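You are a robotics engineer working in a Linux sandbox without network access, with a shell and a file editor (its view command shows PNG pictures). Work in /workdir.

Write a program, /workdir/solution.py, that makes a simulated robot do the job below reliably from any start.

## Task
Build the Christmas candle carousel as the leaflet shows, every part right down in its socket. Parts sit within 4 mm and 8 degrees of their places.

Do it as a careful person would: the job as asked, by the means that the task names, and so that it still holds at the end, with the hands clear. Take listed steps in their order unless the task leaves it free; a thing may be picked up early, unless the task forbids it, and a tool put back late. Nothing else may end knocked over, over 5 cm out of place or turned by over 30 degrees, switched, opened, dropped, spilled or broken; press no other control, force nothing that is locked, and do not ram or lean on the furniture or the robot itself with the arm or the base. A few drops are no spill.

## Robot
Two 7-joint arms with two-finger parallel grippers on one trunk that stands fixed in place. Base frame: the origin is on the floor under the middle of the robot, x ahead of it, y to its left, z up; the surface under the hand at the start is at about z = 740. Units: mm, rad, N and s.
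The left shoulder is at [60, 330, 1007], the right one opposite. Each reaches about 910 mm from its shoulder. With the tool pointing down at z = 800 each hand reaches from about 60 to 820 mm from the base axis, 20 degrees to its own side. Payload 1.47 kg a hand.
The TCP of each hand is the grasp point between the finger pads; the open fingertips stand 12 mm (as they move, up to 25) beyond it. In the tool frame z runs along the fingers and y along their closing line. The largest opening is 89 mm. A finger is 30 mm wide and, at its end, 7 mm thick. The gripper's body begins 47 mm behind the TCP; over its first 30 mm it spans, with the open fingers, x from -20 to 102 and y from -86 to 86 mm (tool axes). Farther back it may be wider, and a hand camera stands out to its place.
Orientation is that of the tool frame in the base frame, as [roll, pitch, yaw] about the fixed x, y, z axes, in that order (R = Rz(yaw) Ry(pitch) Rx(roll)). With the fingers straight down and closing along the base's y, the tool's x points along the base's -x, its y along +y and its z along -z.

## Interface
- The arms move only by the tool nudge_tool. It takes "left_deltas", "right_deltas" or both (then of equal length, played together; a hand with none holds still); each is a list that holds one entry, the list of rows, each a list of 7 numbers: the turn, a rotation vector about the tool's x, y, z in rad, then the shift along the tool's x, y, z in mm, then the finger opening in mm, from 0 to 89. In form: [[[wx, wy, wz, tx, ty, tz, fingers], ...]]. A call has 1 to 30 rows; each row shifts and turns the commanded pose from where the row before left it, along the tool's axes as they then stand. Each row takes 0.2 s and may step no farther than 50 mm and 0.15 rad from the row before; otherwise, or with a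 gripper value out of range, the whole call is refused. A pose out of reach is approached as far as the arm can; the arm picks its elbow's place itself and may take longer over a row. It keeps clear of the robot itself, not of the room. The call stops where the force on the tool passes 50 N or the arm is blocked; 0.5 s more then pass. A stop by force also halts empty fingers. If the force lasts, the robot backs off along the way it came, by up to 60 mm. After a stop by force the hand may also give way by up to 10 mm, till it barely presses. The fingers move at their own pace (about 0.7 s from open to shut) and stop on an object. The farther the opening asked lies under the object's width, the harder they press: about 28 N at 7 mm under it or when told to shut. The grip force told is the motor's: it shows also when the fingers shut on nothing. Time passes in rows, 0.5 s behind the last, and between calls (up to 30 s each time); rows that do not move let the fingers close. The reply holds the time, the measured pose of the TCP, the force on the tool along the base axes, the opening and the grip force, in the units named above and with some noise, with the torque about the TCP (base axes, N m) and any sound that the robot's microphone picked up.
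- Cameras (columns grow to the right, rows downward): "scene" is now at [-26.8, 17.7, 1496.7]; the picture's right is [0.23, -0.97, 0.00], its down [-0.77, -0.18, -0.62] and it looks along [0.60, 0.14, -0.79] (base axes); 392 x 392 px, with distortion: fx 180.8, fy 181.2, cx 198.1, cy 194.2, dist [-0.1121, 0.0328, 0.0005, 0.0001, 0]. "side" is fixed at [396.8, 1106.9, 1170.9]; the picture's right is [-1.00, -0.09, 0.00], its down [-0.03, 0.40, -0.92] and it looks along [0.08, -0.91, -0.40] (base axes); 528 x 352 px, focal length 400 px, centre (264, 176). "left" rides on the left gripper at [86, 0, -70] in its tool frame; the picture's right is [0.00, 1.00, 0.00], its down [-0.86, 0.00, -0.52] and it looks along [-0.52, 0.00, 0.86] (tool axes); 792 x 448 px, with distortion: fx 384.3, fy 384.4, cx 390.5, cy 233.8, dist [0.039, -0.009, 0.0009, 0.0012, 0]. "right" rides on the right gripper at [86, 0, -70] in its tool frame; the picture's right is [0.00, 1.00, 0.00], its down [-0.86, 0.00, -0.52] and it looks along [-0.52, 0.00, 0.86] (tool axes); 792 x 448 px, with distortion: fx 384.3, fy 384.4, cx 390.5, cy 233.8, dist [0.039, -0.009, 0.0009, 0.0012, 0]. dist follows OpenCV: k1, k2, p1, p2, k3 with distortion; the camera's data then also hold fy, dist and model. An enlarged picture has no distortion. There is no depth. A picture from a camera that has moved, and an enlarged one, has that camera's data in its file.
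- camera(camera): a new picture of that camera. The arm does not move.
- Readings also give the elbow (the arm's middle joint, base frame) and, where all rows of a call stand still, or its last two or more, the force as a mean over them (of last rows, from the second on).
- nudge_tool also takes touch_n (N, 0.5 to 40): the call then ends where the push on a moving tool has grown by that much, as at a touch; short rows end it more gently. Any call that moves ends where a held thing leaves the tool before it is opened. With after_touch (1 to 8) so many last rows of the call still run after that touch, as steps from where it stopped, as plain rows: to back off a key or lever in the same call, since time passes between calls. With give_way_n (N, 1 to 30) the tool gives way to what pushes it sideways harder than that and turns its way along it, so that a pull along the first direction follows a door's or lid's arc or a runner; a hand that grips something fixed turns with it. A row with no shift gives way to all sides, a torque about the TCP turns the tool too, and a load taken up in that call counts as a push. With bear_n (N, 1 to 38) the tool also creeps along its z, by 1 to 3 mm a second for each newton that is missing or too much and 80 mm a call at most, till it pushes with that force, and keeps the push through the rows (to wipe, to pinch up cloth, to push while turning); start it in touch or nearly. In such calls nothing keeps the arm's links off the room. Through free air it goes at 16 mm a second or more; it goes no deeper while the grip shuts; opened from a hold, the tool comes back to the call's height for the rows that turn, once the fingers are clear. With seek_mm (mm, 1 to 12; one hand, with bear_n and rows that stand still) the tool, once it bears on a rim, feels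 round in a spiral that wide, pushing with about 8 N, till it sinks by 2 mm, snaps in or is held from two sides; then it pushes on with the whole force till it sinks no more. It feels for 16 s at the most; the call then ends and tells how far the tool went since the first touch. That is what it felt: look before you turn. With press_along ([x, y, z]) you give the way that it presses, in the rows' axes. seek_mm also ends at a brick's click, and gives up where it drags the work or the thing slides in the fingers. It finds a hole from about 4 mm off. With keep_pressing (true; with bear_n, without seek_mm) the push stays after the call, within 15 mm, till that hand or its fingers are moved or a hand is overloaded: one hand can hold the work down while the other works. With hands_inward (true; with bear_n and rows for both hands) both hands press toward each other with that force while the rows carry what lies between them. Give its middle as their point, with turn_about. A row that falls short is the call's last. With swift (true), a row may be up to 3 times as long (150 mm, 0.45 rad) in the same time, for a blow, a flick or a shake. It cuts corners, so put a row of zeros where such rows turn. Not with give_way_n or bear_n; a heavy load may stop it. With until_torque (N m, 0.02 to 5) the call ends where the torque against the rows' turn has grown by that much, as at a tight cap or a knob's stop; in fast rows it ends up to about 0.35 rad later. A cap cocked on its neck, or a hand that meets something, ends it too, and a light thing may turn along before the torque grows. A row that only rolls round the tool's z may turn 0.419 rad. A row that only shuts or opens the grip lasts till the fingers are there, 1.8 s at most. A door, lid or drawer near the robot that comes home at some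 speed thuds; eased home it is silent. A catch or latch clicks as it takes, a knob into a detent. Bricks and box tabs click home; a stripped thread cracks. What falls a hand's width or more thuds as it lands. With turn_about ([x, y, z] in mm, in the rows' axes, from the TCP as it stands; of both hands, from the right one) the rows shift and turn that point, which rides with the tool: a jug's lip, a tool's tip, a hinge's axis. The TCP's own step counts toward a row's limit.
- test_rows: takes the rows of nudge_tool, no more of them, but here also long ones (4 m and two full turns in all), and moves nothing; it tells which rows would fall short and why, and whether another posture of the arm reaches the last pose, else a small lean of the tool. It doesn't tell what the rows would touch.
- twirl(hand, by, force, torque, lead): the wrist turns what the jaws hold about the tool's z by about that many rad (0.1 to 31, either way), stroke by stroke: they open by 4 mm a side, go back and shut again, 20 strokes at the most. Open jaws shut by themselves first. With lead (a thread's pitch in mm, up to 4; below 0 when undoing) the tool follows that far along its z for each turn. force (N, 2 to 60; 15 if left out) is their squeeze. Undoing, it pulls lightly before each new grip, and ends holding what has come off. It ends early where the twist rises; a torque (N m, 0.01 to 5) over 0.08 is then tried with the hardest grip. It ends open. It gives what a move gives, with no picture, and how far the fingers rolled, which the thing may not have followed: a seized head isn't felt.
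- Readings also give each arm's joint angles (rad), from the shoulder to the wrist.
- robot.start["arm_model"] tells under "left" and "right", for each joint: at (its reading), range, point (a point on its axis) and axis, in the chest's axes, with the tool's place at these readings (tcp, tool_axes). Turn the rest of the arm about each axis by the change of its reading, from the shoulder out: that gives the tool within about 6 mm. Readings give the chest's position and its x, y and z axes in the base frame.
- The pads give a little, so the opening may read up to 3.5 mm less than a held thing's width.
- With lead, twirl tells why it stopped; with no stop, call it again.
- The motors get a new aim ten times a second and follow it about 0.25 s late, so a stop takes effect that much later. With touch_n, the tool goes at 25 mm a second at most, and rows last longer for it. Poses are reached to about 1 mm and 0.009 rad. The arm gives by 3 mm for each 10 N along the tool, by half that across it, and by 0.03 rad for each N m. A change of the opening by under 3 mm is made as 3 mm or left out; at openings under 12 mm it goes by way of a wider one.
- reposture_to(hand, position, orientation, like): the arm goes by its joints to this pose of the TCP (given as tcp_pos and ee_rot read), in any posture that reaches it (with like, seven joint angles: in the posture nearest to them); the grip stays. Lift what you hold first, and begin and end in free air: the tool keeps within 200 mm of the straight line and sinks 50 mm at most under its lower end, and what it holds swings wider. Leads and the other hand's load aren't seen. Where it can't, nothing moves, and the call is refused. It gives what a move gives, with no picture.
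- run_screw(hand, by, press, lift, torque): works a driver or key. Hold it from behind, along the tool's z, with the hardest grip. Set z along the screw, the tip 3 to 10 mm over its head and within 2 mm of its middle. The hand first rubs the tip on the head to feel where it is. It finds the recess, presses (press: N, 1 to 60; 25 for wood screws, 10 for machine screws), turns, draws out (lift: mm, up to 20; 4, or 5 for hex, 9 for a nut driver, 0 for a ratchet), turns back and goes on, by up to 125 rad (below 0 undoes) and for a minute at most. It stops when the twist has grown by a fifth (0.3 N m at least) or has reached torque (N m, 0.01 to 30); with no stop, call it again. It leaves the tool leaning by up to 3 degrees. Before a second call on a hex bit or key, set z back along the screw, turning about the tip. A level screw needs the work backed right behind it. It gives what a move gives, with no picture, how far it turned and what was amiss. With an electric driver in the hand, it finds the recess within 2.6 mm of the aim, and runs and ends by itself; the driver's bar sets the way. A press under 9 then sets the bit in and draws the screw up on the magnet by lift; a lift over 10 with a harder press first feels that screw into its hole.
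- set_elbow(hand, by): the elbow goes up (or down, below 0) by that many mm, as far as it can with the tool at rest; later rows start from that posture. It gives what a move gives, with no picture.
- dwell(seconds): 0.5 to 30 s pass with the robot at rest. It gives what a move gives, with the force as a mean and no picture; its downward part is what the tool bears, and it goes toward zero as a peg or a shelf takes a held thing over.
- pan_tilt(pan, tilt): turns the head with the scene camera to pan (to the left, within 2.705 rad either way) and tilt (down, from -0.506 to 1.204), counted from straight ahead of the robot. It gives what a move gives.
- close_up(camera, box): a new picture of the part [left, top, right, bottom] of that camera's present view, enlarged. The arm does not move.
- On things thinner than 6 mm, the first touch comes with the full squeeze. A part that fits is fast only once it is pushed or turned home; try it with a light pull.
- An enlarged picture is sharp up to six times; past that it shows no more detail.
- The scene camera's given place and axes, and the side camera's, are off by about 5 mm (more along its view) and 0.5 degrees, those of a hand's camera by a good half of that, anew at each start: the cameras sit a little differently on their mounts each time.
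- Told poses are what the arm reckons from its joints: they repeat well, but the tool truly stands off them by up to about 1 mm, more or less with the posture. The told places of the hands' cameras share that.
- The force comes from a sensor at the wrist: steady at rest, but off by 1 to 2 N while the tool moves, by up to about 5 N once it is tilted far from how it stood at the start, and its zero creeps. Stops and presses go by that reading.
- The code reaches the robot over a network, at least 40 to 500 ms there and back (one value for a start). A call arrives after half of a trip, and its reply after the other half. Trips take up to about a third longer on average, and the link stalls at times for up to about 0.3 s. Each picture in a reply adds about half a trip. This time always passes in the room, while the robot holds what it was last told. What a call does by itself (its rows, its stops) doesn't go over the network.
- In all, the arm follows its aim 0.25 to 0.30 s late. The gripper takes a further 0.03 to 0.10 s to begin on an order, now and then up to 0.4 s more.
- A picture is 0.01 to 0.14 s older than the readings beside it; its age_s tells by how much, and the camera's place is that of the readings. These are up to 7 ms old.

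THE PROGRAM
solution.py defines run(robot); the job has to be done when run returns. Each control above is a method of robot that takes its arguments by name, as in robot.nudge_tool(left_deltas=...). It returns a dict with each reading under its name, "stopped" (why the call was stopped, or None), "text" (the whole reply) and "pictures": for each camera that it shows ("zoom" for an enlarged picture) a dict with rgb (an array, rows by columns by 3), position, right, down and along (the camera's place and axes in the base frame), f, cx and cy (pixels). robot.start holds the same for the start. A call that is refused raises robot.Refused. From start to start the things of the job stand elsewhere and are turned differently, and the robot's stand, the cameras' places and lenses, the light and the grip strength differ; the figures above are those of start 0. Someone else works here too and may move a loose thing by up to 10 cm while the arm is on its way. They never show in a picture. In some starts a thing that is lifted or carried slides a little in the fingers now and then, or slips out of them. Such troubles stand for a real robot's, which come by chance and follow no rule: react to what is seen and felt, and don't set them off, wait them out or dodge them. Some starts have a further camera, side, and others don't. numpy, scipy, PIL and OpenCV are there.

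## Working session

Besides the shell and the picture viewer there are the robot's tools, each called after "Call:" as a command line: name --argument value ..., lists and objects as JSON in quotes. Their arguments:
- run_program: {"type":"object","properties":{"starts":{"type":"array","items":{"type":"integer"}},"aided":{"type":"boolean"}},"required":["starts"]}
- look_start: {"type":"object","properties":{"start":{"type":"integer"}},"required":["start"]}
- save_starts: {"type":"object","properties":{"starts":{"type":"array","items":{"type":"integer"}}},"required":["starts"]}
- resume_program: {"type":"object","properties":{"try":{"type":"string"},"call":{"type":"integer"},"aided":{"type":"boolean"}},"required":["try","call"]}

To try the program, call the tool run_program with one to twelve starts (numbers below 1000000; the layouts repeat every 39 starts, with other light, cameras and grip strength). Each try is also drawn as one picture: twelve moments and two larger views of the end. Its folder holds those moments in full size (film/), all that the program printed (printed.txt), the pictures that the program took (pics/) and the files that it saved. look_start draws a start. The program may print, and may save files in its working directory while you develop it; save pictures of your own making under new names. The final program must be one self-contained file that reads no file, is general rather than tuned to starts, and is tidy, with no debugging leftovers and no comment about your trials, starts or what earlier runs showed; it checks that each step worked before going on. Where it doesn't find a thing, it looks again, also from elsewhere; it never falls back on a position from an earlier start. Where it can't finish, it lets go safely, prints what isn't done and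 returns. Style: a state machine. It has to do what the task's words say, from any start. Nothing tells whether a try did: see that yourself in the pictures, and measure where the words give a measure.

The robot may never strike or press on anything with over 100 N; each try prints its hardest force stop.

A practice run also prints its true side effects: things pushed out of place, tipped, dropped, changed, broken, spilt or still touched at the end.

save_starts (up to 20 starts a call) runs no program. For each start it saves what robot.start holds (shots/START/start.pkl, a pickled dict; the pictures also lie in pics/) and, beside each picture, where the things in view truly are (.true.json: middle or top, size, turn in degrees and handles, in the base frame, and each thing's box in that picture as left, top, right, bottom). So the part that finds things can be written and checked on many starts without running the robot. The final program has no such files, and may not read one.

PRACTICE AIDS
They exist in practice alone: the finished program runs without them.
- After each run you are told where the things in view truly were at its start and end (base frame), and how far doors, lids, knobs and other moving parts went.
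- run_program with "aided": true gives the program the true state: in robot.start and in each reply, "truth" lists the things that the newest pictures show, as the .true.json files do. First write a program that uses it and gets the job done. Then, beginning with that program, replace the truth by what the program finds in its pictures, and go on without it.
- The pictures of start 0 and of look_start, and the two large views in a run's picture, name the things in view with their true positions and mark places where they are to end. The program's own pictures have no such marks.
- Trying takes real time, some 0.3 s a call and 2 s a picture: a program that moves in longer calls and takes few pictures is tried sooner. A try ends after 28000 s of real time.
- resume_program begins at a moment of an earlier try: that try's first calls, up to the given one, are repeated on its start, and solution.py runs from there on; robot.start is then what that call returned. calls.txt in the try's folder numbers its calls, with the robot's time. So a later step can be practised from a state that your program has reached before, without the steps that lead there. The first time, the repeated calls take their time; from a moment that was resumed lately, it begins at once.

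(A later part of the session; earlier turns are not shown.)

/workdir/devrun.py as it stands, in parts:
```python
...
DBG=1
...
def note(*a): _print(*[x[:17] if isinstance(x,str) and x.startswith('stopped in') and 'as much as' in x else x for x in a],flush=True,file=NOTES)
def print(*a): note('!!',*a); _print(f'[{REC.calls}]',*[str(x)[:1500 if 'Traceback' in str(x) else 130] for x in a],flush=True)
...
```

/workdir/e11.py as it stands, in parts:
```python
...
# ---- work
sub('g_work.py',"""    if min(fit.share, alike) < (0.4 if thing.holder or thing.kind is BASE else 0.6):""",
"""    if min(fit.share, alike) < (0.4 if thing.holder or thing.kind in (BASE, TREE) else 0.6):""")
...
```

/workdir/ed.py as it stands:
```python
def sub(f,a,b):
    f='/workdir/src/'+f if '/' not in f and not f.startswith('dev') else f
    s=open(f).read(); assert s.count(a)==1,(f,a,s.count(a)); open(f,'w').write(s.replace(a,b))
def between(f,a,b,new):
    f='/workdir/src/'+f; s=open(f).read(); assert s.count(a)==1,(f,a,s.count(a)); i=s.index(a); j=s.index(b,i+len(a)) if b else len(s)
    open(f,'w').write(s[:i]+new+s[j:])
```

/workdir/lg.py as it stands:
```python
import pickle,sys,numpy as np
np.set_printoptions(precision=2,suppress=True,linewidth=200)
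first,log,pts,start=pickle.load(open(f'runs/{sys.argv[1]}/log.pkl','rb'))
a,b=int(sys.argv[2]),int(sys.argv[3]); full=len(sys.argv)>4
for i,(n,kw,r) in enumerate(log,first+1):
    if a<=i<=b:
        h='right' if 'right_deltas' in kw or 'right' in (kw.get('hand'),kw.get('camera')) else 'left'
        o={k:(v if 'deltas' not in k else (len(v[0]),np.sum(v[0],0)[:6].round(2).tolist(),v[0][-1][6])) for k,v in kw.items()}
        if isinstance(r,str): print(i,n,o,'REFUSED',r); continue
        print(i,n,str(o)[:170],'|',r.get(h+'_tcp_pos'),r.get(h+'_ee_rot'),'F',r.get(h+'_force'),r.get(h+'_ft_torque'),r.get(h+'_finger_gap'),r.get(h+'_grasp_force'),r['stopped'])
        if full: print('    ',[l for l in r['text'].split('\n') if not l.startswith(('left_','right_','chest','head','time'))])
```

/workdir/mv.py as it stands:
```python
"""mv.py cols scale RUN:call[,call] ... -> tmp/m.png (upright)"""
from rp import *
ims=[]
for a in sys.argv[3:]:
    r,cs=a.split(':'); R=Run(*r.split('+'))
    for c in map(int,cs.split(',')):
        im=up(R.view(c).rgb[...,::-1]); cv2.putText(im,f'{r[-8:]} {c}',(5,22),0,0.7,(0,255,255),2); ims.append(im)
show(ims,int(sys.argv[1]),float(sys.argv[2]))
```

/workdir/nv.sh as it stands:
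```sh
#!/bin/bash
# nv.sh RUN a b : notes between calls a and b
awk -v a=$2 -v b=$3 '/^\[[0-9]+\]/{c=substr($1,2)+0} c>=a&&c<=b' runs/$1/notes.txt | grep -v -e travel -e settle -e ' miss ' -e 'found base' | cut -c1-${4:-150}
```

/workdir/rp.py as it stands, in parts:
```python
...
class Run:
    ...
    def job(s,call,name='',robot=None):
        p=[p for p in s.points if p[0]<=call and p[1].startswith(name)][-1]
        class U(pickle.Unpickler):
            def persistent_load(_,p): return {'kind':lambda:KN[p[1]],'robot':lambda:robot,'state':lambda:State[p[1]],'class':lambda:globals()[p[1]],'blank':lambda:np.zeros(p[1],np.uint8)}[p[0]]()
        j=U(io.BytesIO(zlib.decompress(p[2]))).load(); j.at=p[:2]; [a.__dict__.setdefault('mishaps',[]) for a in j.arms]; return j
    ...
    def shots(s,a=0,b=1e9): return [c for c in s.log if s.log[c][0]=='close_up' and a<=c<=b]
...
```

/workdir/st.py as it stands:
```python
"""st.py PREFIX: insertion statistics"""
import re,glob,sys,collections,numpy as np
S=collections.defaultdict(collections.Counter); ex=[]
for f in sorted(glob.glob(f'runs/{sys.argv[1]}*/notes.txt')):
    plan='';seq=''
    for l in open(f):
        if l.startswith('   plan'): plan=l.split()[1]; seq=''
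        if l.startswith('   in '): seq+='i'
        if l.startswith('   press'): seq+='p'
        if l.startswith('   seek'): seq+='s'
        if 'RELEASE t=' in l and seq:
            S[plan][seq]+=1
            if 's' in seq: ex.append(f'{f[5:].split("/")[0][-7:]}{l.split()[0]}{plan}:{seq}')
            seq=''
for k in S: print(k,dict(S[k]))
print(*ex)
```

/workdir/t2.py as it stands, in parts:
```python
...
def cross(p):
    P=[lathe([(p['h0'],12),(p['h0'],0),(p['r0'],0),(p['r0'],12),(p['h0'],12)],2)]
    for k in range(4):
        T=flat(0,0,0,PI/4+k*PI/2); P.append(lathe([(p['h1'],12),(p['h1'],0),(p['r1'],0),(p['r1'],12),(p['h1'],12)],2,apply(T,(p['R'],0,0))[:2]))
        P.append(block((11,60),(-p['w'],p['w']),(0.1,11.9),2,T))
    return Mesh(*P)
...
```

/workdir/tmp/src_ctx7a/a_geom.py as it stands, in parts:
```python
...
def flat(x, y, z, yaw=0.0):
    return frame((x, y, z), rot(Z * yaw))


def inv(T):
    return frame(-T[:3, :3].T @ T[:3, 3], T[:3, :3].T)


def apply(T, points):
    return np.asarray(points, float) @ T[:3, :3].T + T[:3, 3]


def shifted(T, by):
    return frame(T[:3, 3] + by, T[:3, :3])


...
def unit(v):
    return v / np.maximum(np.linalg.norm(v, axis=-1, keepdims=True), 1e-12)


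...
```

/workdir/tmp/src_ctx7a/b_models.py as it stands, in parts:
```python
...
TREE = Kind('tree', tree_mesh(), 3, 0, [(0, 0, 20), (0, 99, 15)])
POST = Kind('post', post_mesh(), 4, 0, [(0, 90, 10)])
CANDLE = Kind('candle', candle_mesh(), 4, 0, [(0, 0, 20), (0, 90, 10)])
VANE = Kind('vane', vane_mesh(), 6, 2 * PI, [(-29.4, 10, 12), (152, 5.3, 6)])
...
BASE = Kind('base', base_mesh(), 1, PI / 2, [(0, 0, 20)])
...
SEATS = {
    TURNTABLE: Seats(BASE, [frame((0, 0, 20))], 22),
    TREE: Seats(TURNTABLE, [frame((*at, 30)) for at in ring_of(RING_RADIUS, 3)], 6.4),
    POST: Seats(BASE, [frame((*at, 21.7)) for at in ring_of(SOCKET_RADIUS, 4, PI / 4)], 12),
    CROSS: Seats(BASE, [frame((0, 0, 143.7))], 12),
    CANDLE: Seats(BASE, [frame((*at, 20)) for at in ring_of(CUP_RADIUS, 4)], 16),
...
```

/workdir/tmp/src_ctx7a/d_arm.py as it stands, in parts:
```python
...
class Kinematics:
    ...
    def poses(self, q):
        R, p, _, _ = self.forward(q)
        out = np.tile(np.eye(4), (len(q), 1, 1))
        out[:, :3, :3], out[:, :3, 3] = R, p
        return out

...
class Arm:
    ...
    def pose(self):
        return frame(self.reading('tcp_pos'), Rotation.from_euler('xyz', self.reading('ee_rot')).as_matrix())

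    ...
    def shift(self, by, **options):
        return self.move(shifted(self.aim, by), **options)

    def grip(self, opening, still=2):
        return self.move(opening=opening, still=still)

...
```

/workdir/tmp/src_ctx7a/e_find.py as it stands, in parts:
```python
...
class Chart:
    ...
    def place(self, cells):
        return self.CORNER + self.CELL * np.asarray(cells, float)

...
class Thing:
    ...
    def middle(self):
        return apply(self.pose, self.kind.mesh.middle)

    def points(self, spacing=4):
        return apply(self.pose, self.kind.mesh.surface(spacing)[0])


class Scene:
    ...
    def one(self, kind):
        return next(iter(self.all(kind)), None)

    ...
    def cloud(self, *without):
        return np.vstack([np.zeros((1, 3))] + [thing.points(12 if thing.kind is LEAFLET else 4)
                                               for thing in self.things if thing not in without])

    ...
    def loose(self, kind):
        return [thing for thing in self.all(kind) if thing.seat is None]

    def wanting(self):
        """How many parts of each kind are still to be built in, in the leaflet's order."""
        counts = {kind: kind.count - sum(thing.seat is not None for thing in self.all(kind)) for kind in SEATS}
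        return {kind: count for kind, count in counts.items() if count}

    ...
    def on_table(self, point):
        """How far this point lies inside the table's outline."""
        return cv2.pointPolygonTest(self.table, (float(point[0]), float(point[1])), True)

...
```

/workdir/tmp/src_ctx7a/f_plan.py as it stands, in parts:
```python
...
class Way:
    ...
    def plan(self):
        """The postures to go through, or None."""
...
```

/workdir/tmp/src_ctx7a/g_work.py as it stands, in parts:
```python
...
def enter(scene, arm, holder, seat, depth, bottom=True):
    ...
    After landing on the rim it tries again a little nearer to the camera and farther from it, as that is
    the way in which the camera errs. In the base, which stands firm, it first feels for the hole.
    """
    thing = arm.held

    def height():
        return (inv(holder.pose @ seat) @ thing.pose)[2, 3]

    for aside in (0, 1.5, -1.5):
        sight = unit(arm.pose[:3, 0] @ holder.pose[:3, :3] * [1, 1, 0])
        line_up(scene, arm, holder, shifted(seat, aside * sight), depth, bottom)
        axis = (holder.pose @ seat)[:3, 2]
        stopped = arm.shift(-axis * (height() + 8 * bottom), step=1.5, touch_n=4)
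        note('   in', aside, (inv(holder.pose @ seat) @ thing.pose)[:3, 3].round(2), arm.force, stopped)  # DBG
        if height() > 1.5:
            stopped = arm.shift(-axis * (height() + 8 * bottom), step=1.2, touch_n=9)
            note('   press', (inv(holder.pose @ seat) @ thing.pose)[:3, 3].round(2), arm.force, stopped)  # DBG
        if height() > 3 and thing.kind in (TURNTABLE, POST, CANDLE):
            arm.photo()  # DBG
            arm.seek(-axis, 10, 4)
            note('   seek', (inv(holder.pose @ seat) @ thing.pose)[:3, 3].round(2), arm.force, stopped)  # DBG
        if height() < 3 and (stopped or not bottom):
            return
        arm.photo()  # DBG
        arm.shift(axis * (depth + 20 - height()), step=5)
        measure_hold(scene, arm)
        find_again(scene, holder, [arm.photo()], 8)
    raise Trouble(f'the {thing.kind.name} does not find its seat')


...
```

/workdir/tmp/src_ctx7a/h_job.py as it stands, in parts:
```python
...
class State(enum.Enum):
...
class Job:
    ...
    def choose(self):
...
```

View /workdir/tmp/m.png

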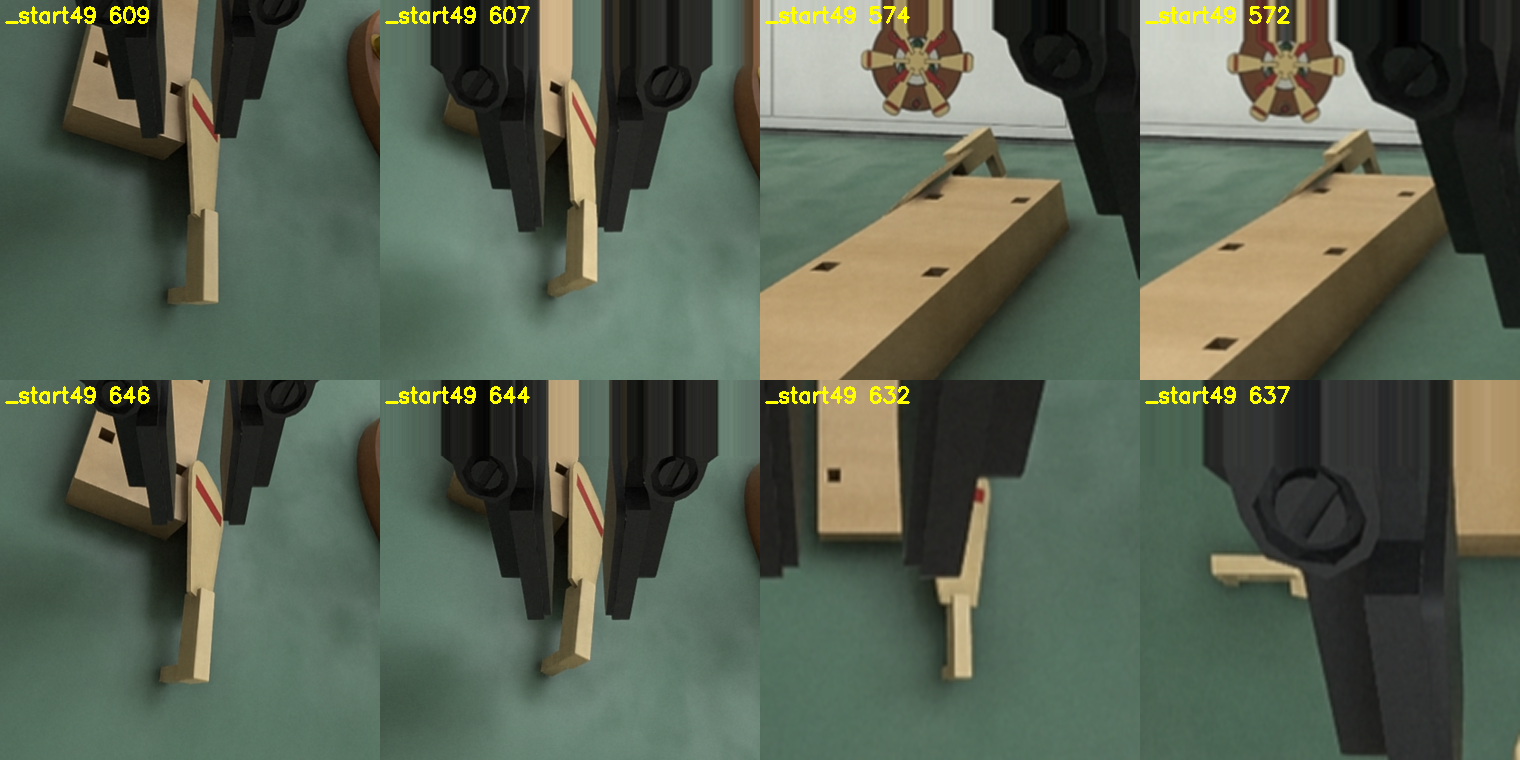

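```bash
cd /workdir && ./nv.sh 027_start102 420 470 150 | grep -v -e scene -e posture| head -30; echo ...; ./nv.sh 027_start102 560 780 150 | grep -v -e scene -e posture -e 'review tree'| head -110
```

```text
[421] CHOOSE t=678 real=1095
[421] PICK t=678 real=1097
   plan vane at [464, -294, 760] right CARRY 7.9 lean 10 cost 3.4
   found vane at [464, -294, 760] [-0.37 -0.34  0.7 ] [-0.4 -0.6 -0.2] z 760.64 0.9 0.94 357
   down [ 0.41  0.27 -0.1 ] [0.1 0.  0.6] None
   grip 8.0 7.9 28.2 [0.1 0.  0.6]
!! PICK: the vane has slipped from the right hand
[435] RECOVER t=700 real=1117
[437] SURVEY t=704 real=1120
   review vane at [464, -295, 777] [ 3.3  0.6 -1.4] 0.56 0.77
   review tree at [427, 66, 821] [-0.1 -0.1 -2.3] 0.64 0.79
   review tree at [385, 34, 821] [-0.2 -0.   0.8] 0.51 0.62
   review tree at [378, 86, 822] [-0.2  0.5 -0. ] 0.62 0.77
[464] CHOOSE t=748 real=1187
[464] PICK t=748 real=1188
   plan vane at [527, -160, 761] left CARRY 7.9 lean 10 cost 3.2
   found vane at [527, -160, 761] [-0.52 -0.86  1.39] [ 0.1  1.4 -0.1] z 762.6 0.83 0.93 450
   down [ 0.37 -0.13 -0.16] [ 0.2  0.2 -0.2] None
   grip 8.0 7.9 27.8 [ 0.6 -0.2  0. ]
   drawn 0.02 0.27
   lifted 8.0 [ 0.4  0.  -0.2] 0.2
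   hold [-0.38  0.42  0.43] [-0.7  0.3  0.1] 0.93 0.86 0.98 88
...
[599] RECOVER t=953 real=1529
[600] SURVEY t=958 real=1533
!! SURVEY: the vane has slipped from the right hand
[619] RECOVER t=990 real=1574
[619] SURVEY t=990 real=1574
   review vane at [682, -300, 1032] [0.1 4.  0.1] 0.05 0.05
[649] CHOOSE t=1038 real=1650
[649] PICK t=1038 real=1651
   plan vane at [569, -400, 746] right CARRY 7.9 lean -10 cost 2.9
   found vane at [569, -400, 746] [-3.52 -3.88  0.66] [-0.1 -0.   2.6] z 753.57 0.07 0.0 467
!! PICK: the vane at [569, -400, 746] is not where it was
[655] RECOVER t=1068 real=1674
[657] SURVEY t=1072 real=1677
   review vane at [569, -400, 746] [-1.4 -4.   0.7] 0.12 0.06
[687] CHOOSE t=1116 real=1749
[687] PICK t=1116 real=1750
   plan vane at [464, -294, 761] right CARRY 7.9 lean -10 cost 3.7
   found vane at [464, -294, 761] [0.03 0.11 0.98] [-0.9 -1.6  0.1] z 762.12 0.86 0.93 455
   down [-0.34  0.28 -0.29] [ 0.  -0.2  0.6] None
   grip 8.0 7.9 27.8 [-0.4 -0.1  0.7]
   drawn 0.02 0.35
   lifted 8.0 [0.1 0.1 0.3] 0.3
   hold [-0.61  0.12  1.  ] [-0.   0.3  0.6] 0.99 0.96 0.86 145
[701] CARRY t=1159 real=1786
[704] INSERT t=1164 real=1793
   hold [-0.17  0.03  0.14] [0.4 0.2 0.4] 0.97 0.96 0.89 146
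   found hub at [391, 64, 941] [1.12 0.52 0.23] [-0.6  0.1 -0.1] z 931.36 0.98 1.0 284
   found hub at [392, 65, 941] [ 0.19  0.03 -1.36] [-0.2 -0.1 -0. ] z 930.0 0.98 1.0 678
   in 0 [-1.09  0.53 -0.79] [-0.2  0.1  1.4] stopped in row 16
[709] RELEASE t=1171 real=1813
   found hub at [392, 65, 940] [-0.22 -0.33  0.71] [1.2 4.7 0.4] z 930.72 0.98 1.0 250
   found vane at [460, 50, 953] [-0.14 -0.13  0.13] [0.1 1.7 0.2] z 951.0 0.99 0.9 149
   seated vane 5 [-0.11 -0.16  0.13] [-0.3  1.6  0.2]
[712] CHOOSE t=1174 real=1821
[712] PICK t=1174 real=1822
   plan vane at [507, -473, 749] right FLIP 23.4 lean 150 cost 3.1
   found vane at [507, -473, 749] [-1.05 -0.02 -0.29] [ 0.3 -0.2 -0. ] z 754.55 0.88 0.95 760
   down [ 0.27 -0.55 -0.43] [-0.3  0.   0.4] None
   grip 8.0 23.4 27.5 [-0.2  0.   0.5]
   lifted 8.0 [ 0.  -0.6  0.1] 0.3
[725] FLIP t=1194 real=1843
   swung 8.0 [0.  0.8 0.6] (87.38196451294696, 0.9601265181387622) stopped in row 10
[732] RELEASE t=1204 real=1858
   found vane at [584, -32, 749] [-26.92  -3.2   -2.32] [-60.6 139.  -26.6] z 755.3 0.4 0.74 126
!! RELEASE: the vane at [584, -32, 749] is not where it was
[737] RECOVER t=1209 real=1864
[739] SURVEY t=1213 real=1867
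   review vane at [584, -32, 749] [-3.6  2.1 -4.1] 0.2 0.5
[768] CHOOSE t=1260 real=1932
[768] PICK t=1260 real=1933
   plan vane at [560, -32, 746] right CARRY 7.9 lean 0 cost 5.3
   found vane at [560, -32, 746] [-0.36 -0.11  0.54] [-0.4  0.1  0.2] z 753.72 0.93 0.93 162
   down [ 1.34  0.51 -0.46] [-0.3  0.1  0.4] None
   grip 8.0 7.9 27.7 [-0.4  0.2  0.5]
   lifted 8.0 [-0.6  0.   0.6] -0.2
   slid? 0.75 0.59 0.83 0.75 [ 0.8  0.7 -1.1]
   hold [-0.98  0.02  1.75] [0.7 0.3 0.9] 0.83 0.75 0.73 119
[778] CARRY t=1296 real=1962
```

```bash
cd /workdir && python st.py 027; grep -h "slipped" runs/02[3-7]*/printed.txt | sort | uniq -c; grep -c "slid?" runs/027*/notes.txt | tr '\n' ' '
```

```text
turntable {'i': 12}
tree {'i': 36}
post {'i': 47, 'ip': 1}
cross {'ii': 12}
candle {'i': 42, 'ip': 5, 'ips': 1}
hub {'i': 12}
vane {'i': 69, 'ipipipi': 1, 'ipipi': 2}
start51[434]candle:ips
      1 [435] PICK: the vane has slipped from the right hand
      1 [590] CARRY: the vane has slipped from the right hand
      1 [619] SURVEY: the vane has slipped from the right hand
      1 [769] PICK: the vane has slipped from the right hand
runs/027_start102/notes.txt:8 runs/027_start40/notes.txt:8 runs/027_start42/notes.txt:8 runs/027_start43/notes.txt:9 runs/027_start44/notes.txt:6 runs/027_start46/notes.txt:6 runs/027_start49/notes.txt:7 runs/027_start50/notes.txt:6 runs/027_start51/notes.txt:3 runs/027_start52/notes.txt:7 runs/027_start55/notes.txt:13 runs/027_start93/notes.txt:4 
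```

```bash
cd /workdir && python lg.py 027_start102 432 437; python lg.py 027_start102 616 620; ./nv.sh 027_start102 545 599 150 | grep -v -e scene | tail -42;  python lg.py 027_start102 729 733; python mv.py 4 0.48 027_start102:$(python - <<'EOF'
from rp import *
R=Run('027_start102'); print(','.join(map(str,R.shots(725,738))))
EOF
)
```

```text
432 nudge_tool {'right_deltas': (8, [0.0, 0.0, 0.0, -7.86, -0.08, 38.0], 15.900000000000006), 'touch_n': 6} | [463.7, -257.2, 792.0] [3.138, -0.202, 1.574] F [0.1, 0.0, 0.6] [0.0, 0.05, -0.01] 15.6 0.0 None
433 nudge_tool {'right_deltas': (4, [0.0, 0.0, 0.0, 0.0, 0.0, 0.0], 15.900000000000006)} | [463.6, -257.2, 792.0] [3.138, -0.202, 1.574] F [0.1, 0.0, 0.6] [0.0, 0.05, -0.02] 15.6 0.1 None
434 nudge_tool {'right_deltas': (3, [0.0, 0.0, 0.0, 0.0, 0.0, 0.0], 0.0)} | [463.7, -257.2, 792.0] [3.138, -0.202, 1.574] F [0.1, 0.0, 0.6] [-0.02, 0.0, -0.03] 8.0 28.2 None
435 nudge_tool {'right_deltas': (8, [0.02, -0.02, 0.0, 4.26, 0.43, -18.74], 0.0)} | [464.0, -257.1, 807.1] [-3.13, -0.183, 1.571] F [0.0, 0.0, 0.5] [0.0, 0.03, -0.04] 0.0 22.2 stopped in row 7 (right hand): the held thing left the tool; the commanded pose is now the measured one
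436 nudge_tool {'right_deltas': (2, [0.0, 0.0, 0.0, 0.0, 0.0, 0.0], 15.900000000000006)} | [464.1, -257.1, 807.2] [-3.13, -0.185, 1.571] F [-0.2, 0.2, 0.5] [-0.03, 0.0, -0.05] 16.0 0.1 None
437 nudge_tool {'right_deltas': (6, [0.0, 0.0, 0.0, 8.19, 0.0, -44.25], 15.900000000000006), 'touch_n': 10} | [464.4, -256.7, 852.3] [-3.13, -0.185, 1.571] F [-0.1, 0.2, 0.2] [-0.02, 0.02, -0.04] 16.0 0.2 None
616 reposture_to {'hand': 'right', 'position': [393.82921458698684, -330.3297316874166, 1075.1903130293576], 'like': [-0.0014798232704393605, -0.9526231542794015, -0.0002032528373857957,  | [393.5, -330.4, 1075.3] [3.14, -0.547, 0.0] F [-0.4, 0.3, 0.6] [-0.02, 0.04, -0.07] 8.0 28.2 None
617 close_up {'camera': 'right', 'box': [0, 0, 792, 448]} | None None F None None None None None
618 reposture_to {'hand': 'right', 'position': [540.6735808389445, -320.0475328115782, 1120.8124410331134], 'like': [0.023949974542815833, -0.39007068558649216, 0.001258137550733264, 2.19 | [540.1, -321.0, 1121.4] [-3.142, -0.545, -0.002] F [-0.3, 0.1, 0.5] [0.01, 0.05, -0.05] 8.0 28.2 None
619 reposture_to {'hand': 'right', 'position': [703.8292145869868, -300.3297316874166, 1075.1903130293576], 'like': [0.054899949085631665, 0.17785862882701575, -0.0024837248985334725, 1.7 | [703.7, -300.3, 1076.0] [-3.142, -0.543, -0.002] F [-0.4, 0.2, 0.5] [-0.01, 0.02, -0.06] 0.0 23.2 stopped (right hand): the held thing left the tool; the commanded pose is now the measured one
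620 nudge_tool {'right_deltas': (1, [0.0, 0.0, 0.0, 0.0, 0.0, 0.0], 14.0)} | [703.6, -300.3, 1076.2] [-3.142, -0.543, -0.002] F [-0.3, 0.4, 0.3] [-0.04, 0.01, -0.07] 14.0 0.2 None
[546] CARRY t=888 real=1360
[550] INSERT t=898 real=1373
   slid? 0.67 0.53 0.85 0.75 [ 0.9 -0.1  0.4]
   hold [ 1.69 -0.11 -1.43] [ 0.2  6.4 -0.1] 0.85 0.75 1.0 86
   found hub at [392, 65, 941] [ 0.63 -0.6   0.34] [-0.3 -0.9 -0.2] z 930.97 1.0 0.99 231
   found hub at [392, 64, 941] [ 0.47 -0.19 -1.12] [0.1 0.7 0.1] z 929.86 0.97 1.0 623
   found hub at [393, 64, 940] [-0.27 -0.3   0.05] [-0.   0.3  0. ] z 929.91 0.98 1.0 639
   in 0 [ 0.2   0.87 12.57] [0.2 0.  2.6] stopped in row 8 
   press [ 1.33  1.16 11.97] [ 0.5 -0.2  3.3] stopped in row 11
   slid? 0.7 0.62 0.78 0.64 [-0.1  0.1  0.2]
   hold [ 0.35 -0.08 -0.02] [ 0.1  1.5 -0.1] 0.7 0.62 0.99 93
   found hub at [393, 64, 940] [ 0.12 -0.19  0.77] [ 0.3 -0.2  0.2] z 930.67 0.98 1.0 261
   found hub at [393, 64, 941] [-0.49 -0.03 -0.6 ] [-0.4 -0.  -0.2] z 930.08 0.96 1.0 636
   in 1.5 [-0.34  0.26 12.02] [0.4 0.6 2.3] stopped in row 7 
   press [-0.32  0.38  8.02] [ 0.1 -0.2  1.7] stopped in row 10
   slid? 0.77 0.69 0.89 0.85 [-0.9  0.1  1.1]
   hold [ 0.82 -0.09 -1.46] [ 0.6 -0.2  0.9] 0.89 0.85 1.0 85
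   found hub at [392, 64, 940] [0.11 0.66 0.68] [ 0.6  0.1 -0.2] z 930.76 0.96 1.0 257
   found hub at [393, 64, 941] [-0.57 -0.46 -0.95] [ 0.1  1.8 -0.2] z 929.81 0.98 1.0 661
   found hub at [392, 64, 940] [-1.49  0.26  0.  ] [ 0.8  2.8 -1.2] z 929.81 0.97 1.0 691
   found hub at [391, 64, 940] [-0.79  0.39  0.18] [ 0.9  3.  -0.6] z 929.99 0.96 1.0 664
   in -1.5 [ 0.33  0.1  16.84] [0.3 0.2 2. ] stopped in row 4 
   press [ 0.48  0.87 16.5 ] [ 0.4 -0.1  3.1] stopped in row 9 
   slid? 0.74 0.6 0.8 0.67 [-0.   0.   0.2]
   hold [-0.69  0.05  0.71] [-0.1 -0.5 -0.3] 0.74 0.6 1.0 86
   found hub at [391, 64, 940] [1.78 0.39 0.48] [-1.9 -8.6 -1.2] z 930.47 0.91 1.0 269
!! INSERT: the vane does not find its seat
[599] RECOVER t=953 real=1529
729 reposture_to {'hand': 'right', 'position': [574.4263775467673, -15.215950475636896, 877.7581840888125], 'like': [0.05123078874679995, 0.9880000766822485, 0.1515847858845918, 1.2685652 | [574.6, -15.2, 878.0] [-3.135, -1.393, 2.086] F [0.2, 1.3, 0.5] [-0.14, 0.03, 0.08] 8.0 27.9 None
730 close_up {'camera': 'right', 'box': [0, 0, 792, 448]} | None None F None None None None None
731 nudge_tool {'right_deltas': (30, [0.0, -0.84, -0.0, -104.87, -0.0, -27.06], 0.0), 'touch_n': 14} | [576.1, -15.9, 838.2] [3.098, -1.391, 2.141] F [0.0, 0.8, 0.6] [-0.14, 0.01, -0.02] 8.0 27.7 stopped in row 10 (right hand): the force on the tool changed by as much as was asked; the commanded pose now lies on the row's line, as far along as the tool got
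732 close_up {'camera': 'right', 'box': [0, 0, 792, 448]} | None None F None None None None None
733 nudge_tool {'right_deltas': (2, [0.0, 0.0, 0.0, 0.0, 0.0, 0.0], 31.402563494770586)} | [575.9, -15.9, 837.9] [3.103, -1.391, 2.134] F [0.3, 0.9, 0.9] [-0.17, 0.0, 0.03] 30.8 0.0 None
```

View /workdir/tmp/m.png

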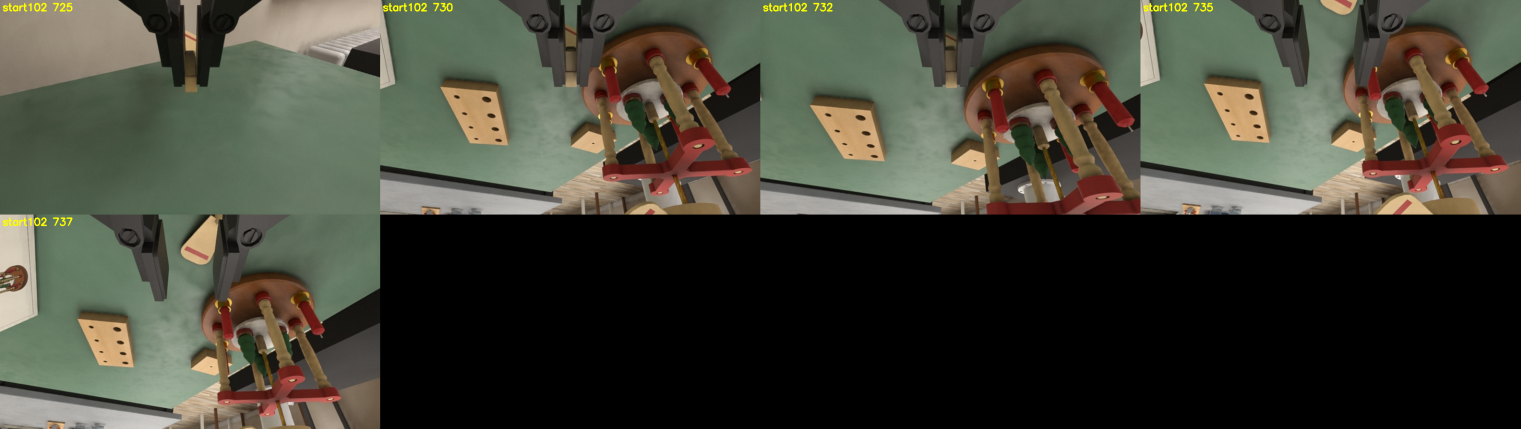

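```bash
cd /workdir && grep -n "press\|plan vane" runs/027_start46/notes.txt | tail -8; ./nv.sh 027_start46 690 795 150 | grep -v -e scene -e posture -e 'review tree'| head -70; grep -l "in 1.5" runs/027*/notes.txt
```

```text
521:   plan vane at [818, -292, 746] right SET_DOWN 17.5 lean -20 cost 6.3
536:   plan vane at [445, -289, 746] right CARRY 7.9 lean 0 cost 3.6
563:   plan vane at [809, -417, 749] right SET_DOWN 24.5 lean -160 cost 7.2
568:   plan vane at [805, -413, 746] right SET_DOWN 15.1 lean 0 cost 7.8
582:   plan vane at [447, -289, 746] right CARRY 7.9 lean 0 cost 3.6
599:   press [-1.16  0.24 -1.22] [-0.1  0.2  6.3] None
606:   press [-1.64  0.46 10.27] [-0.2  0.2  1.5] stopped in row 9 
613:   press [ 1.27 -0.31  8.65] [-0.2  0.1  2.1] stopped in row 9 
[694] RELEASE t=1119 real=1695
   found vane at [447, -288, 747] [-2.08  1.32 -0.59] [ 0.3 -0.2  3.6] z 753.09 0.87 0.94 509
[699] CHOOSE t=1124 real=1701
[699] PICK t=1124 real=1702
   plan vane at [447, -289, 746] right CARRY 7.9 lean 0 cost 3.6
   found vane at [447, -289, 746] [-0.25 -0.27  0.27] [-0.1 -0.   0.1] z 753.37 0.87 0.94 474
   down [ 0.25 -0.05  0.23] [ 1.   0.1 -1.3] None
   grip 8.0 7.9 28.3 [ 1.   0.1 -0.9]
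   lifted 8.0 [ 1.  -0.1 -1.4] 0.3
   hold [-0.71  0.24  1.32] [-0.9  0.1  0.9] 0.91 0.82 0.74 121
[712] CARRY t=1141 real=1720
[716] INSERT t=1146 real=1727
   hold [-0.04  0.01  0.12] [0.2 0.  0.1] 0.89 0.75 0.7 122
   found hub at [543, -9, 941] [-0.09 -0.35 -0.27] [ 0.8  2.1 -2.5] z 930.3 0.9 0.99 189
   found hub at [543, -10, 940] [-0.04 -0.04 -0.64] [ 0.1 -0.4  0.5] z 929.67 0.95 0.99 410
   in 0 [-0.67  0.23  9.17] [ 0.   0.5 -0.5] stopped in row 9 
   press [-1.16  0.24 -1.22] [-0.1  0.2  6.3] None
   hold [-0.15 -0.04  0.16] [ 0.  -0.1 -0. ] 0.89 0.82 0.73 122
   found hub at [543, -10, 940] [0.56 0.52 0.53] [ 0.1  1.4 -1.6] z 930.2 0.9 0.99 207
   found hub at [544, -9, 940] [-0.03 -0.11 -0.18] [-0.1 -0.3  0.3] z 930.02 0.92 1.0 405
   in 1.5 [-1.66  0.77 10.33] [-0.3  0.2  0.8] stopped in row 8 
   press [-1.64  0.46 10.27] [-0.2  0.2  1.5] stopped in row 9 
   hold [ 0.05 -0.04 -0.13] [0.  0.2 0.2] 0.93 0.82 0.78 122
   found hub at [544, -9, 940] [ 0.04  0.   -0.35] [-0.  -0.   1.3] z 929.66 0.91 0.99 185
   found hub at [544, -9, 940] [ 0.16 -0.12  0.65] [-0.   0.1 -0.4] z 930.31 0.98 0.99 402
   in -1.5 [ 0.9  -0.12  8.94] [-0.2 -0.3  1.1] stopped in row 9 
   press [ 1.27 -0.31  8.65] [-0.2  0.1  2.1] stopped in row 9 
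   hold [ 0.19 -0.04 -0.14] [ 0.2 -0.1 -0.2] 0.95 0.86 0.78 121
   found hub at [544, -9, 940] [ 0.33 -0.19 -0.73] [-0.   0.2  0.2] z 929.58 0.93 0.99 180
!! INSERT: the vane does not find its seat
[751] RECOVER t=1188 real=1837
[752] SURVEY t=1192 real=1841
[781] CARRY t=1239 real=1928
[782] INSERT t=1262 real=1950
   slid? 0.88 0.74 0.88 0.74 [ 0. -0. -0.]
   hold [-0.15 -0.05  0.02] [ 0.3 -0.1 -0.1] 0.88 0.74 0.77 125
   found hub at [544, -9, 941] [ 0.13  0.05 -0.64] [ 0.6 -0.1  2.5] z 930.39 0.92 0.99 190
   found hub at [544, -9, 940] [-0.16 -0.22 -0.88] [-0.1  0.   1. ] z 929.51 0.92 1.0 405
   in 0 [-0.92  0.51 -0.53] [-0.1  0.1  1. ] stopped in row 15
[788] RELEASE t=1271 real=1972
   found hub at [544, -9, 939] [0.74 0.16 0.12] [0.6 0.6 0.1] z 929.63 0.76 1.0 176
   found vane at [519, -72, 957] [-0.55  0.26 -1.67] [ 0.2 -2.6 -2.1] z 949.82 0.76 0.66 162
   seated vane 3 [-0.18 -0.58 -1.67] [ 2.2  1.2 -2.3]
[792] CHOOSE t=1274 real=1980
[792] INSPECT t=1274 real=1980
runs/027_start102/notes.txt
runs/027_start46/notes.txt
runs/027_start55/notes.txt
runs/027_start93/notes.txt
```

```bash
cd /workdir && for s in 55 93; do n=$(grep -n "in 1.5" runs/027_start$s/notes.txt | head -1 | cut -d: -f1); sed -n "$((n-28)),$((n+16))p" runs/027_start$s/notes.txt | grep -v -e settle -e travel | cut -c1-130; echo; done; grep -h "seated vane" runs/027*/notes.txt | awk '{$1=$2=$3="";print}' | tr -d '[]' | python -c "
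import sys,numpy as np
a=np.array([list(map(float,l.split())) for l in sys.stdin]); print(len(a),a.mean(0).round(2),a.std(0).round(2),np.abs(a).max(0))"
```

```text
   found vane at [506, -286, 761] [ 0.13  0.14 -0.34] [-0.3 -1.3 -0.4] z 761.18 0.89 0.94 369
   down [ 0.46 -0.02 -0.45] [-0.4 -0.7  0.1] None
   grip 8.1 7.9 27.9 [ 0.1 -0.6  0. ]
   drawn 0.02 0.15
   lifted 8.1 [-0.4 -0.8 -0.1] 0.2
   slid? 0.77 0.65 0.75 0.64 [-0.4 -0.  -0. ]
   hold [-0.93 -0.25  0.69] [ 0.6  0.2 -0.3] 0.77 0.65 1.0 74
[487] CARRY t=767 real=1246
[490] INSERT t=774 real=1255
   slid? 0.76 0.64 0.81 0.71 [ 0.7 -0.2 -0.3]
   hold [-0.06  0.03 -0.01] [ 0.3 -0.2  0.2] 0.76 0.64 0.8 75
   found hub at [565, 49, 940] [0.41 0.51 0.9 ] [ 0.3  0.2 -0.3] z 930.76 0.91 0.98 305
   found hub at [566, 49, 941] [-0.33 -0.14 -1.16] [-0.3 -0.1  0.3] z 929.6 0.96 0.98 764
   miss [-0.26 -0.43  1.03]
   found hub at [565, 49, 940] [ 0.08 -0.13 -0.27] [-0.1 -0.1  0. ] z 929.33 0.95 0.98 755
   miss [ 0.29 -0.16  0.36]
   in 0 [-0.07 -0.7  12.47] [-0.4 -0.7  1.1] stopped in row 8 
   press [-0.19 -1.05 12.22] [-0.5 -0.9  2.4] stopped in row 10
   slid? 0.48 0.3 0.88 0.8 [-0.1  0.1 -1.9]
   hold [0.25 0.15 1.37] [-0.5  1.8 -0. ] 0.88 0.8 0.82 81
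   found hub at [565, 49, 939] [-0.07  0.71  0.85] [-1.4 -2.8  2.6] z 930.18 0.97 0.98 317
   found hub at [565, 50, 940] [-0.37  0.18 -0.87] [ 0.5  0.1 -0.4] z 929.31 0.97 0.98 741
   miss [-0.42 -0.1   0.6 ]
   in 1.5 [-1.89 -0.53 12.  ] [-0.3 -0.6  1.2] stopped in row 7 
   press [-2.48 -0.35 11.8 ] [-0.6 -0.8  2. ] stopped in row 9 
   hold [-0.09  0.01  0.04] [-0.1 -0.3 -0.2] 0.87 0.78 0.8 78
   found hub at [564, 50, 939] [1.  0.4 0.6] [ 0.5  0.5 -0.5] z 929.91 0.94 0.97 313
   found hub at [565, 50, 940] [-0.21 -0.13 -0.65] [-0.3  0.   0.2] z 929.26 0.98 0.98 804
   miss [0.03 0.01 1.23]
   in -1.5 [ 0.93 -0.9  -2.46] [-0.5 -1.   0.7] stopped in row 18
[535] RELEASE t=826 real=1364
   found hub at [565, 50, 939] [-0.49 -0.76  0.45] [-0.8 -2.9  0. ] z 929.71 0.97 0.98 295
   found vane at [496, 64, 945] [0.03 0.23 0.63] [-0.3 -2.2 -0.1] z 948.42 0.94 0.92 149
   seated vane 2 [-0.04 -0.23  0.63] [-0.1  2.2 -0.1]
[538] CHOOSE t=829 real=1370
[538] PICK t=829 real=1371
   plan vane at [600, -450, 746] right CARRY 7.9 lean 0 cost 2.9
   found vane at [600, -450, 746] [0.04 0.26 1.09] [ 0.2  0.4 -0.1] z 754.19 0.85 0.94 406

[613] PICK t=953 real=1480
   plan vane at [473, -101, 747] left CARRY 7.9 lean 0 cost 3.6
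   found vane at [473, -101, 747] [ 0.02 -1.94  0.65] [-0.1 -0.3 -0.1] z 753.93 0.9 0.94 404
   down [-0.16 -0.49  0.63] [ 0.  -0.3 -0.5] None
   grip 8.0 7.9 21.9 [ 0.  -0.3 -0.5]
   lifted 8.0 [ 0.2 -0.1 -0.9] 0.4
   hold [-0.78 -0.23  0.94] [0.5 0.2 1. ] 0.9 0.82 0.74 120
[630] CARRY t=976 real=1503
[633] INSERT t=982 real=1510
   hold [-0.39 -0.01  0.75] [-0.1 -0.5 -0.2] 0.92 0.86 0.75 120
   found hub at [582, 65, 941] [1.1  0.38 0.75] [ 0.  -0.3 -0.4] z 931.4 0.98 0.97 217
   found hub at [583, 65, 941] [-0.5  -0.26 -0.41] [-0.1  0.   0.3] z 930.99 0.94 0.99 498
   miss [-0.23 -0.69  0.87]
   found hub at [583, 65, 941] [-0.09  0.02 -0.42] [-0.  0.  0.] z 930.57 0.97 0.99 482
   miss [ 0.15 -0.15  0.11]
   in 0 [-0.13 -0.49  9.83] [ 0.3 -0.2 -0.4] stopped in row 8 
   press [-1.07  0.19 -2.36] [0.2 0.1 5.7] None
   hold [ 0.23  0.01 -0.52] [-0.1  0.4  0. ] 0.88 0.77 0.75 121
   found hub at [583, 65, 941] [ 0.28  0.06 -0.34] [ 0.3  0.1 -0.1] z 930.23 0.95 0.98 206
   found hub at [583, 65, 940] [-0.02 -0.01 -0.09] [-0.2  0.2 -0. ] z 930.15 0.97 1.0 472
   miss [-0.03 -0.21 -0.51]
   in 1.5 [-1.79  0.13 12.47] [ 0.3 -0.2  0.6] stopped in row 6 
   press [-2.43  0.87 12.05] [ 0.2 -0.3  1.2] stopped in row 9 
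   hold [ 0.19  0.01 -0.33] [-0.   0.1 -0.1] 0.87 0.75 0.78 120
   found hub at [583, 65, 940] [0.02 0.09 0.43] [-0.7 -1.2 -1.1] z 930.58 0.98 0.98 200
   found hub at [583, 65, 941] [ 0.01  0.01 -0.14] [ 0.2  0.1 -0.2] z 930.44 0.98 0.98 491
   miss [-0.01 -0.06  0.31]
   in -1.5 [ 1.23 -0.26 -0.83] [ 0.3 -0.3  0.8] stopped in row 16
[665] RELEASE t=1019 real=1605
   found hub at [583, 65, 940] [0.02 0.34 0.29] [-1.  -2.7  0.5] z 930.73 0.94 0.99 177
   found vane at [519, 95, 950] [-0.12  0.22  0.27] [-0.8 -1.6 -0. ] z 950.21 0.97 0.95 145
   seated vane 2 [ 0.19 -0.13  0.29] [ 0.1  1.8 -0.2]
[668] CHOOSE t=1021 real=1612
[668] PICK t=1021 real=1620
   plan vane at [566, -91, 747] right SET_DOWN 12.7 lean 20 cost 7.3

72 [-0.01  0.    0.06  0.07  1.74  0.18] [0.12 0.36 0.65 0.59 0.74 1.06] [0.3  1.69 1.96 2.2  4.   5.3 ]
```

```bash
cd /workdir && cat > t41.py <<'EOF'
from rp import *
import collections,glob
D=collections.defaultdict(list); H=collections.defaultdict(list)
for r in sorted(glob.glob('runs/027*')):
    R=Run(r[5:]); rows=[]
    for i,p in enumerate(R.points):
        if p[1]=='RELEASE' and R.points[i-1][1]=='INSERT':
            j=R.job(p[0],'RELEASE'); a=j.plan.arm; t=a.held; S=SEATS[t.kind]; seat=j.scene.one(S.holder).pose@S.poses[j.seat]
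            tip=-S.depth*Z if t.kind is VANE else 0*Z
            e=apply(t.pose,tip)-apply(seat,tip); s=unit(a.pose[:3,0]*[1,1,0]); D[t.kind.name].append([e@s,e@np.cross(Z,s),e[2]])
            d=(a.hold-inv(j.plan.grip.pose))[:3,3]; H[t.kind.name].append(d)
            if t.kind is VANE: rows.append(d)
    print(r,np.mean(rows,0).round(2),np.std(rows,0).round(2))
for k in D: print(k,len(D[k]),np.mean(D[k],0).round(2),np.std(D[k],0).round(2),'hold',np.median(H[k],0).round(2))
EOF
python t41.py
```

```text
runs/027_start102 [-0.48  0.11  1.09] [0.69 0.12 0.53]
runs/027_start40 [-0.81 -0.    1.08] [0.65 0.31 0.68]
runs/027_start42 [-0.22  0.07  0.71] [0.66 0.11 1.26]
runs/027_start43 [-0.72 -0.02  0.7 ] [0.51 0.16 1.02]
runs/027_start44 [-0.5  -0.11  0.48] [0.54 0.19 0.73]
runs/027_start46 [-1.09  0.03  1.68] [0.95 0.18 0.9 ]
runs/027_start49 [-0.41 -0.04  1.21] [0.69 0.2  0.57]
runs/027_start50 [-0.7  -0.1   0.75] [1.   0.13 0.66]
runs/027_start51 [-0.44 -0.03  0.38] [0.67 0.12 0.75]
runs/027_start52 [-0.56  0.02  0.46] [0.62 0.15 0.92]
runs/027_start55 [-1.01 -0.11  1.6 ] [0.66 0.17 1.  ]
runs/027_start93 [-0.39 -0.01  0.53] [0.59 0.24 1.67]
turntable 12 [ 1.02  0.05 -0.  ] [0.54 0.33 0.15] hold [-0.75  0.12  0.44]
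tree 36 [ 0.28 -0.13 -1.61] [0.37 0.41 0.67] hold [-0.35  0.04 -0.46]
post 48 [ 0.37 -0.   -0.06] [0.53 0.29 0.32] hold [-0.09 -0.07  0.9 ]
cross 12 [0.42 0.4  0.29] [0.65 0.28 0.28] hold [0.12 0.1  0.21]
candle 48 [ 0.04  0.   -0.05] [0.42 0.37 0.25] hold [0.47 0.11 0.3 ]
hub 12 [ 0.64  0.05 -0.47] [0.47 0.34 0.17] hold [0.39 0.04 0.54]
vane 72 [ 0.09  0.05 -1.13] [0.63 0.65 0.77] hold [-0.6  -0.01  0.85]
```

```bash
cd /workdir && python - <<'EOF'
from ed import *
sub('g_work.py','''    for aside in (0, 1.5, -1.5):''','''    for aside in (0, -1.5, 1.5):''')
sub('g_work.py','''        stopped = arm.shift(-axis * (height() + 8 * bottom), step=1.5, touch_n=4)
        note('   in', aside, (inv(holder.pose @ seat) @ thing.pose)[:3, 3].round(2), arm.force, stopped)  # DBG
        if height() > 1.5:
            stopped = arm.shift(-axis * (height() + 8 * bottom), step=1.2, touch_n=9)
            note('   press', (inv(holder.pose @ seat) @ thing.pose)[:3, 3].round(2), arm.force, stopped)  # DBG
''','''        free = arm.force
        stopped = arm.shift(-axis * (height() + 8 * bottom), step=1.5, touch_n=4)
        note('   in', aside, (inv(holder.pose @ seat) @ thing.pose)[:3, 3].round(2), arm.force, stopped)  # DBG
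        if height() > 1.5:
            stopped = arm.shift(-axis * (height() + 8 * bottom), step=1.2, touch_n=9)
            note('   press', (inv(holder.pose @ seat) @ thing.pose)[:3, 3].round(2), arm.force, stopped)  # DBG
''')
sub('g_work.py','''        if height() < 3 and (stopped or not bottom):''','''        if height() < 3 and (stopped or (arm.force - free) @ axis > 2.5 or not bottom):''')
EOF
cat > t42.py <<'EOF'
"""dry plans for a part lying somewhere"""
from dry import *
rng=np.random.default_rng(int(sys.argv[2]))
R=Run(sys.argv[1])
for kind in (TREE,POST,CANDLE):
  cs=[p[0] for p in R.points if p[1]=='CHOOSE']
  c=[c for c in cs if R.job(c,'CHOOSE').scene.wanting().get(kind)==1][0]
  for n in range(3):
    job=R.job(c,'CHOOSE'); sc=job.scene; t=sc.loose(kind)[0]
    while 1:
        t.pose=flat(*(sc.one(BASE).pose[:2,3]+rng.uniform(-250,250,2)),740,rng.uniform(0,7))@kind.rests[-1][0]
        if cKDTree(sc.cloud(t)[:,:2]).query(t.points()[:,:2])[0].min()>3 and sc.on_table(t.middle)>50: break
    out=[]; t0=time.time(); at=t.middle.round()
    for _ in range(4):
        try: job.choose()
        except Trouble as e: out.append(str(e)); break
        p=job.plan; out.append(f'{job.errand.name} {p.arm.side} lean {np.degrees(np.arctan2(p.grip.pose[2,0],-p.grip.pose[2,2])):.0f} cost {p.cost:.1f} up {p.place.part[2,2]:.1f}')
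        if job.errand is State.CARRY: break
        t.pose=shifted(p.place.part,-Z*(apply(p.place.part,t.kind.mesh.V)[:,2].min()-740))
    print(kind.name,at,f'{time.time()-t0:.0f}s',out,flush=True)
EOF
(timeout 550 python t42.py 027_start40 0 > tmp/a.txt &  timeout 550 python t42.py 027_start50 1 > tmp/b.txt; wait); cat tmp/a.txt tmp/b.txt
```

```text
tree [614.  38. 751.] 2s ['CARRY left lean 75 cost 14.9 up 1.0']
tree [ 707. -115.  751.] 2s ['CARRY right lean 75 cost 15.1 up 1.0']
tree [753. 209. 751.] 7s ['SLIDE left lean 102 cost 0.9 up -0.2', 'SET_DOWN left lean 60 cost 9.2 up 1.0', 'CARRY left lean -20 cost 2.7 up 1.0']
post [650. 144. 748.] 0s ['CARRY left lean -60 cost 5.7 up 1.0']
post [448. 360. 748.] 0s ['CARRY right lean -60 cost 5.3 up 1.0']
post [368. -31. 748.] 0s ['CARRY left lean -60 cost 5.3 up 1.0']
candle [703.  25. 747.] 1s ['no hand can take a candle to its seat']
candle [502.  18. 747.] 4s ['SLIDE left lean -90 cost 0.7 up 0.0', 'no hand can take a candle to its seat']
candle [558.   7. 747.] 0s ['CARRY left lean 75 cost 6.9 up 1.0']
tree [479. 215. 751.] 3s ['CARRY left lean 75 cost 14.4 up 1.0']
tree [447. -98. 751.] 2s ['CARRY right lean 75 cost 13.8 up 1.0']
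tree [ 578. -173.  751.] 5s ['SET_DOWN right lean 60 cost 11.4 up 1.0', 'CARRY left lean -20 cost 2.7 up 1.0']
post [ 687. -100.  748.] 1s ['CARRY right lean 75 cost 6.8 up 1.0']
post [407. 139. 748.] 0s ['CARRY left lean 60 cost 4.8 up 1.0']
post [ 745. -144.  748.] 0s ['CARRY right lean -60 cost 6.4 up 1.0']
candle [379. 138. 747.] 1s ['CARRY right lean 75 cost 6.4 up 1.0']
candle [739. 200. 747.] 3s ['SLIDE left lean -90 cost 2.0 up 0.0', 'no hand can take a candle to its seat']
candle [455. 219. 747.] 0s ['CARRY left lean 75 cost 6.8 up 1.0']
```

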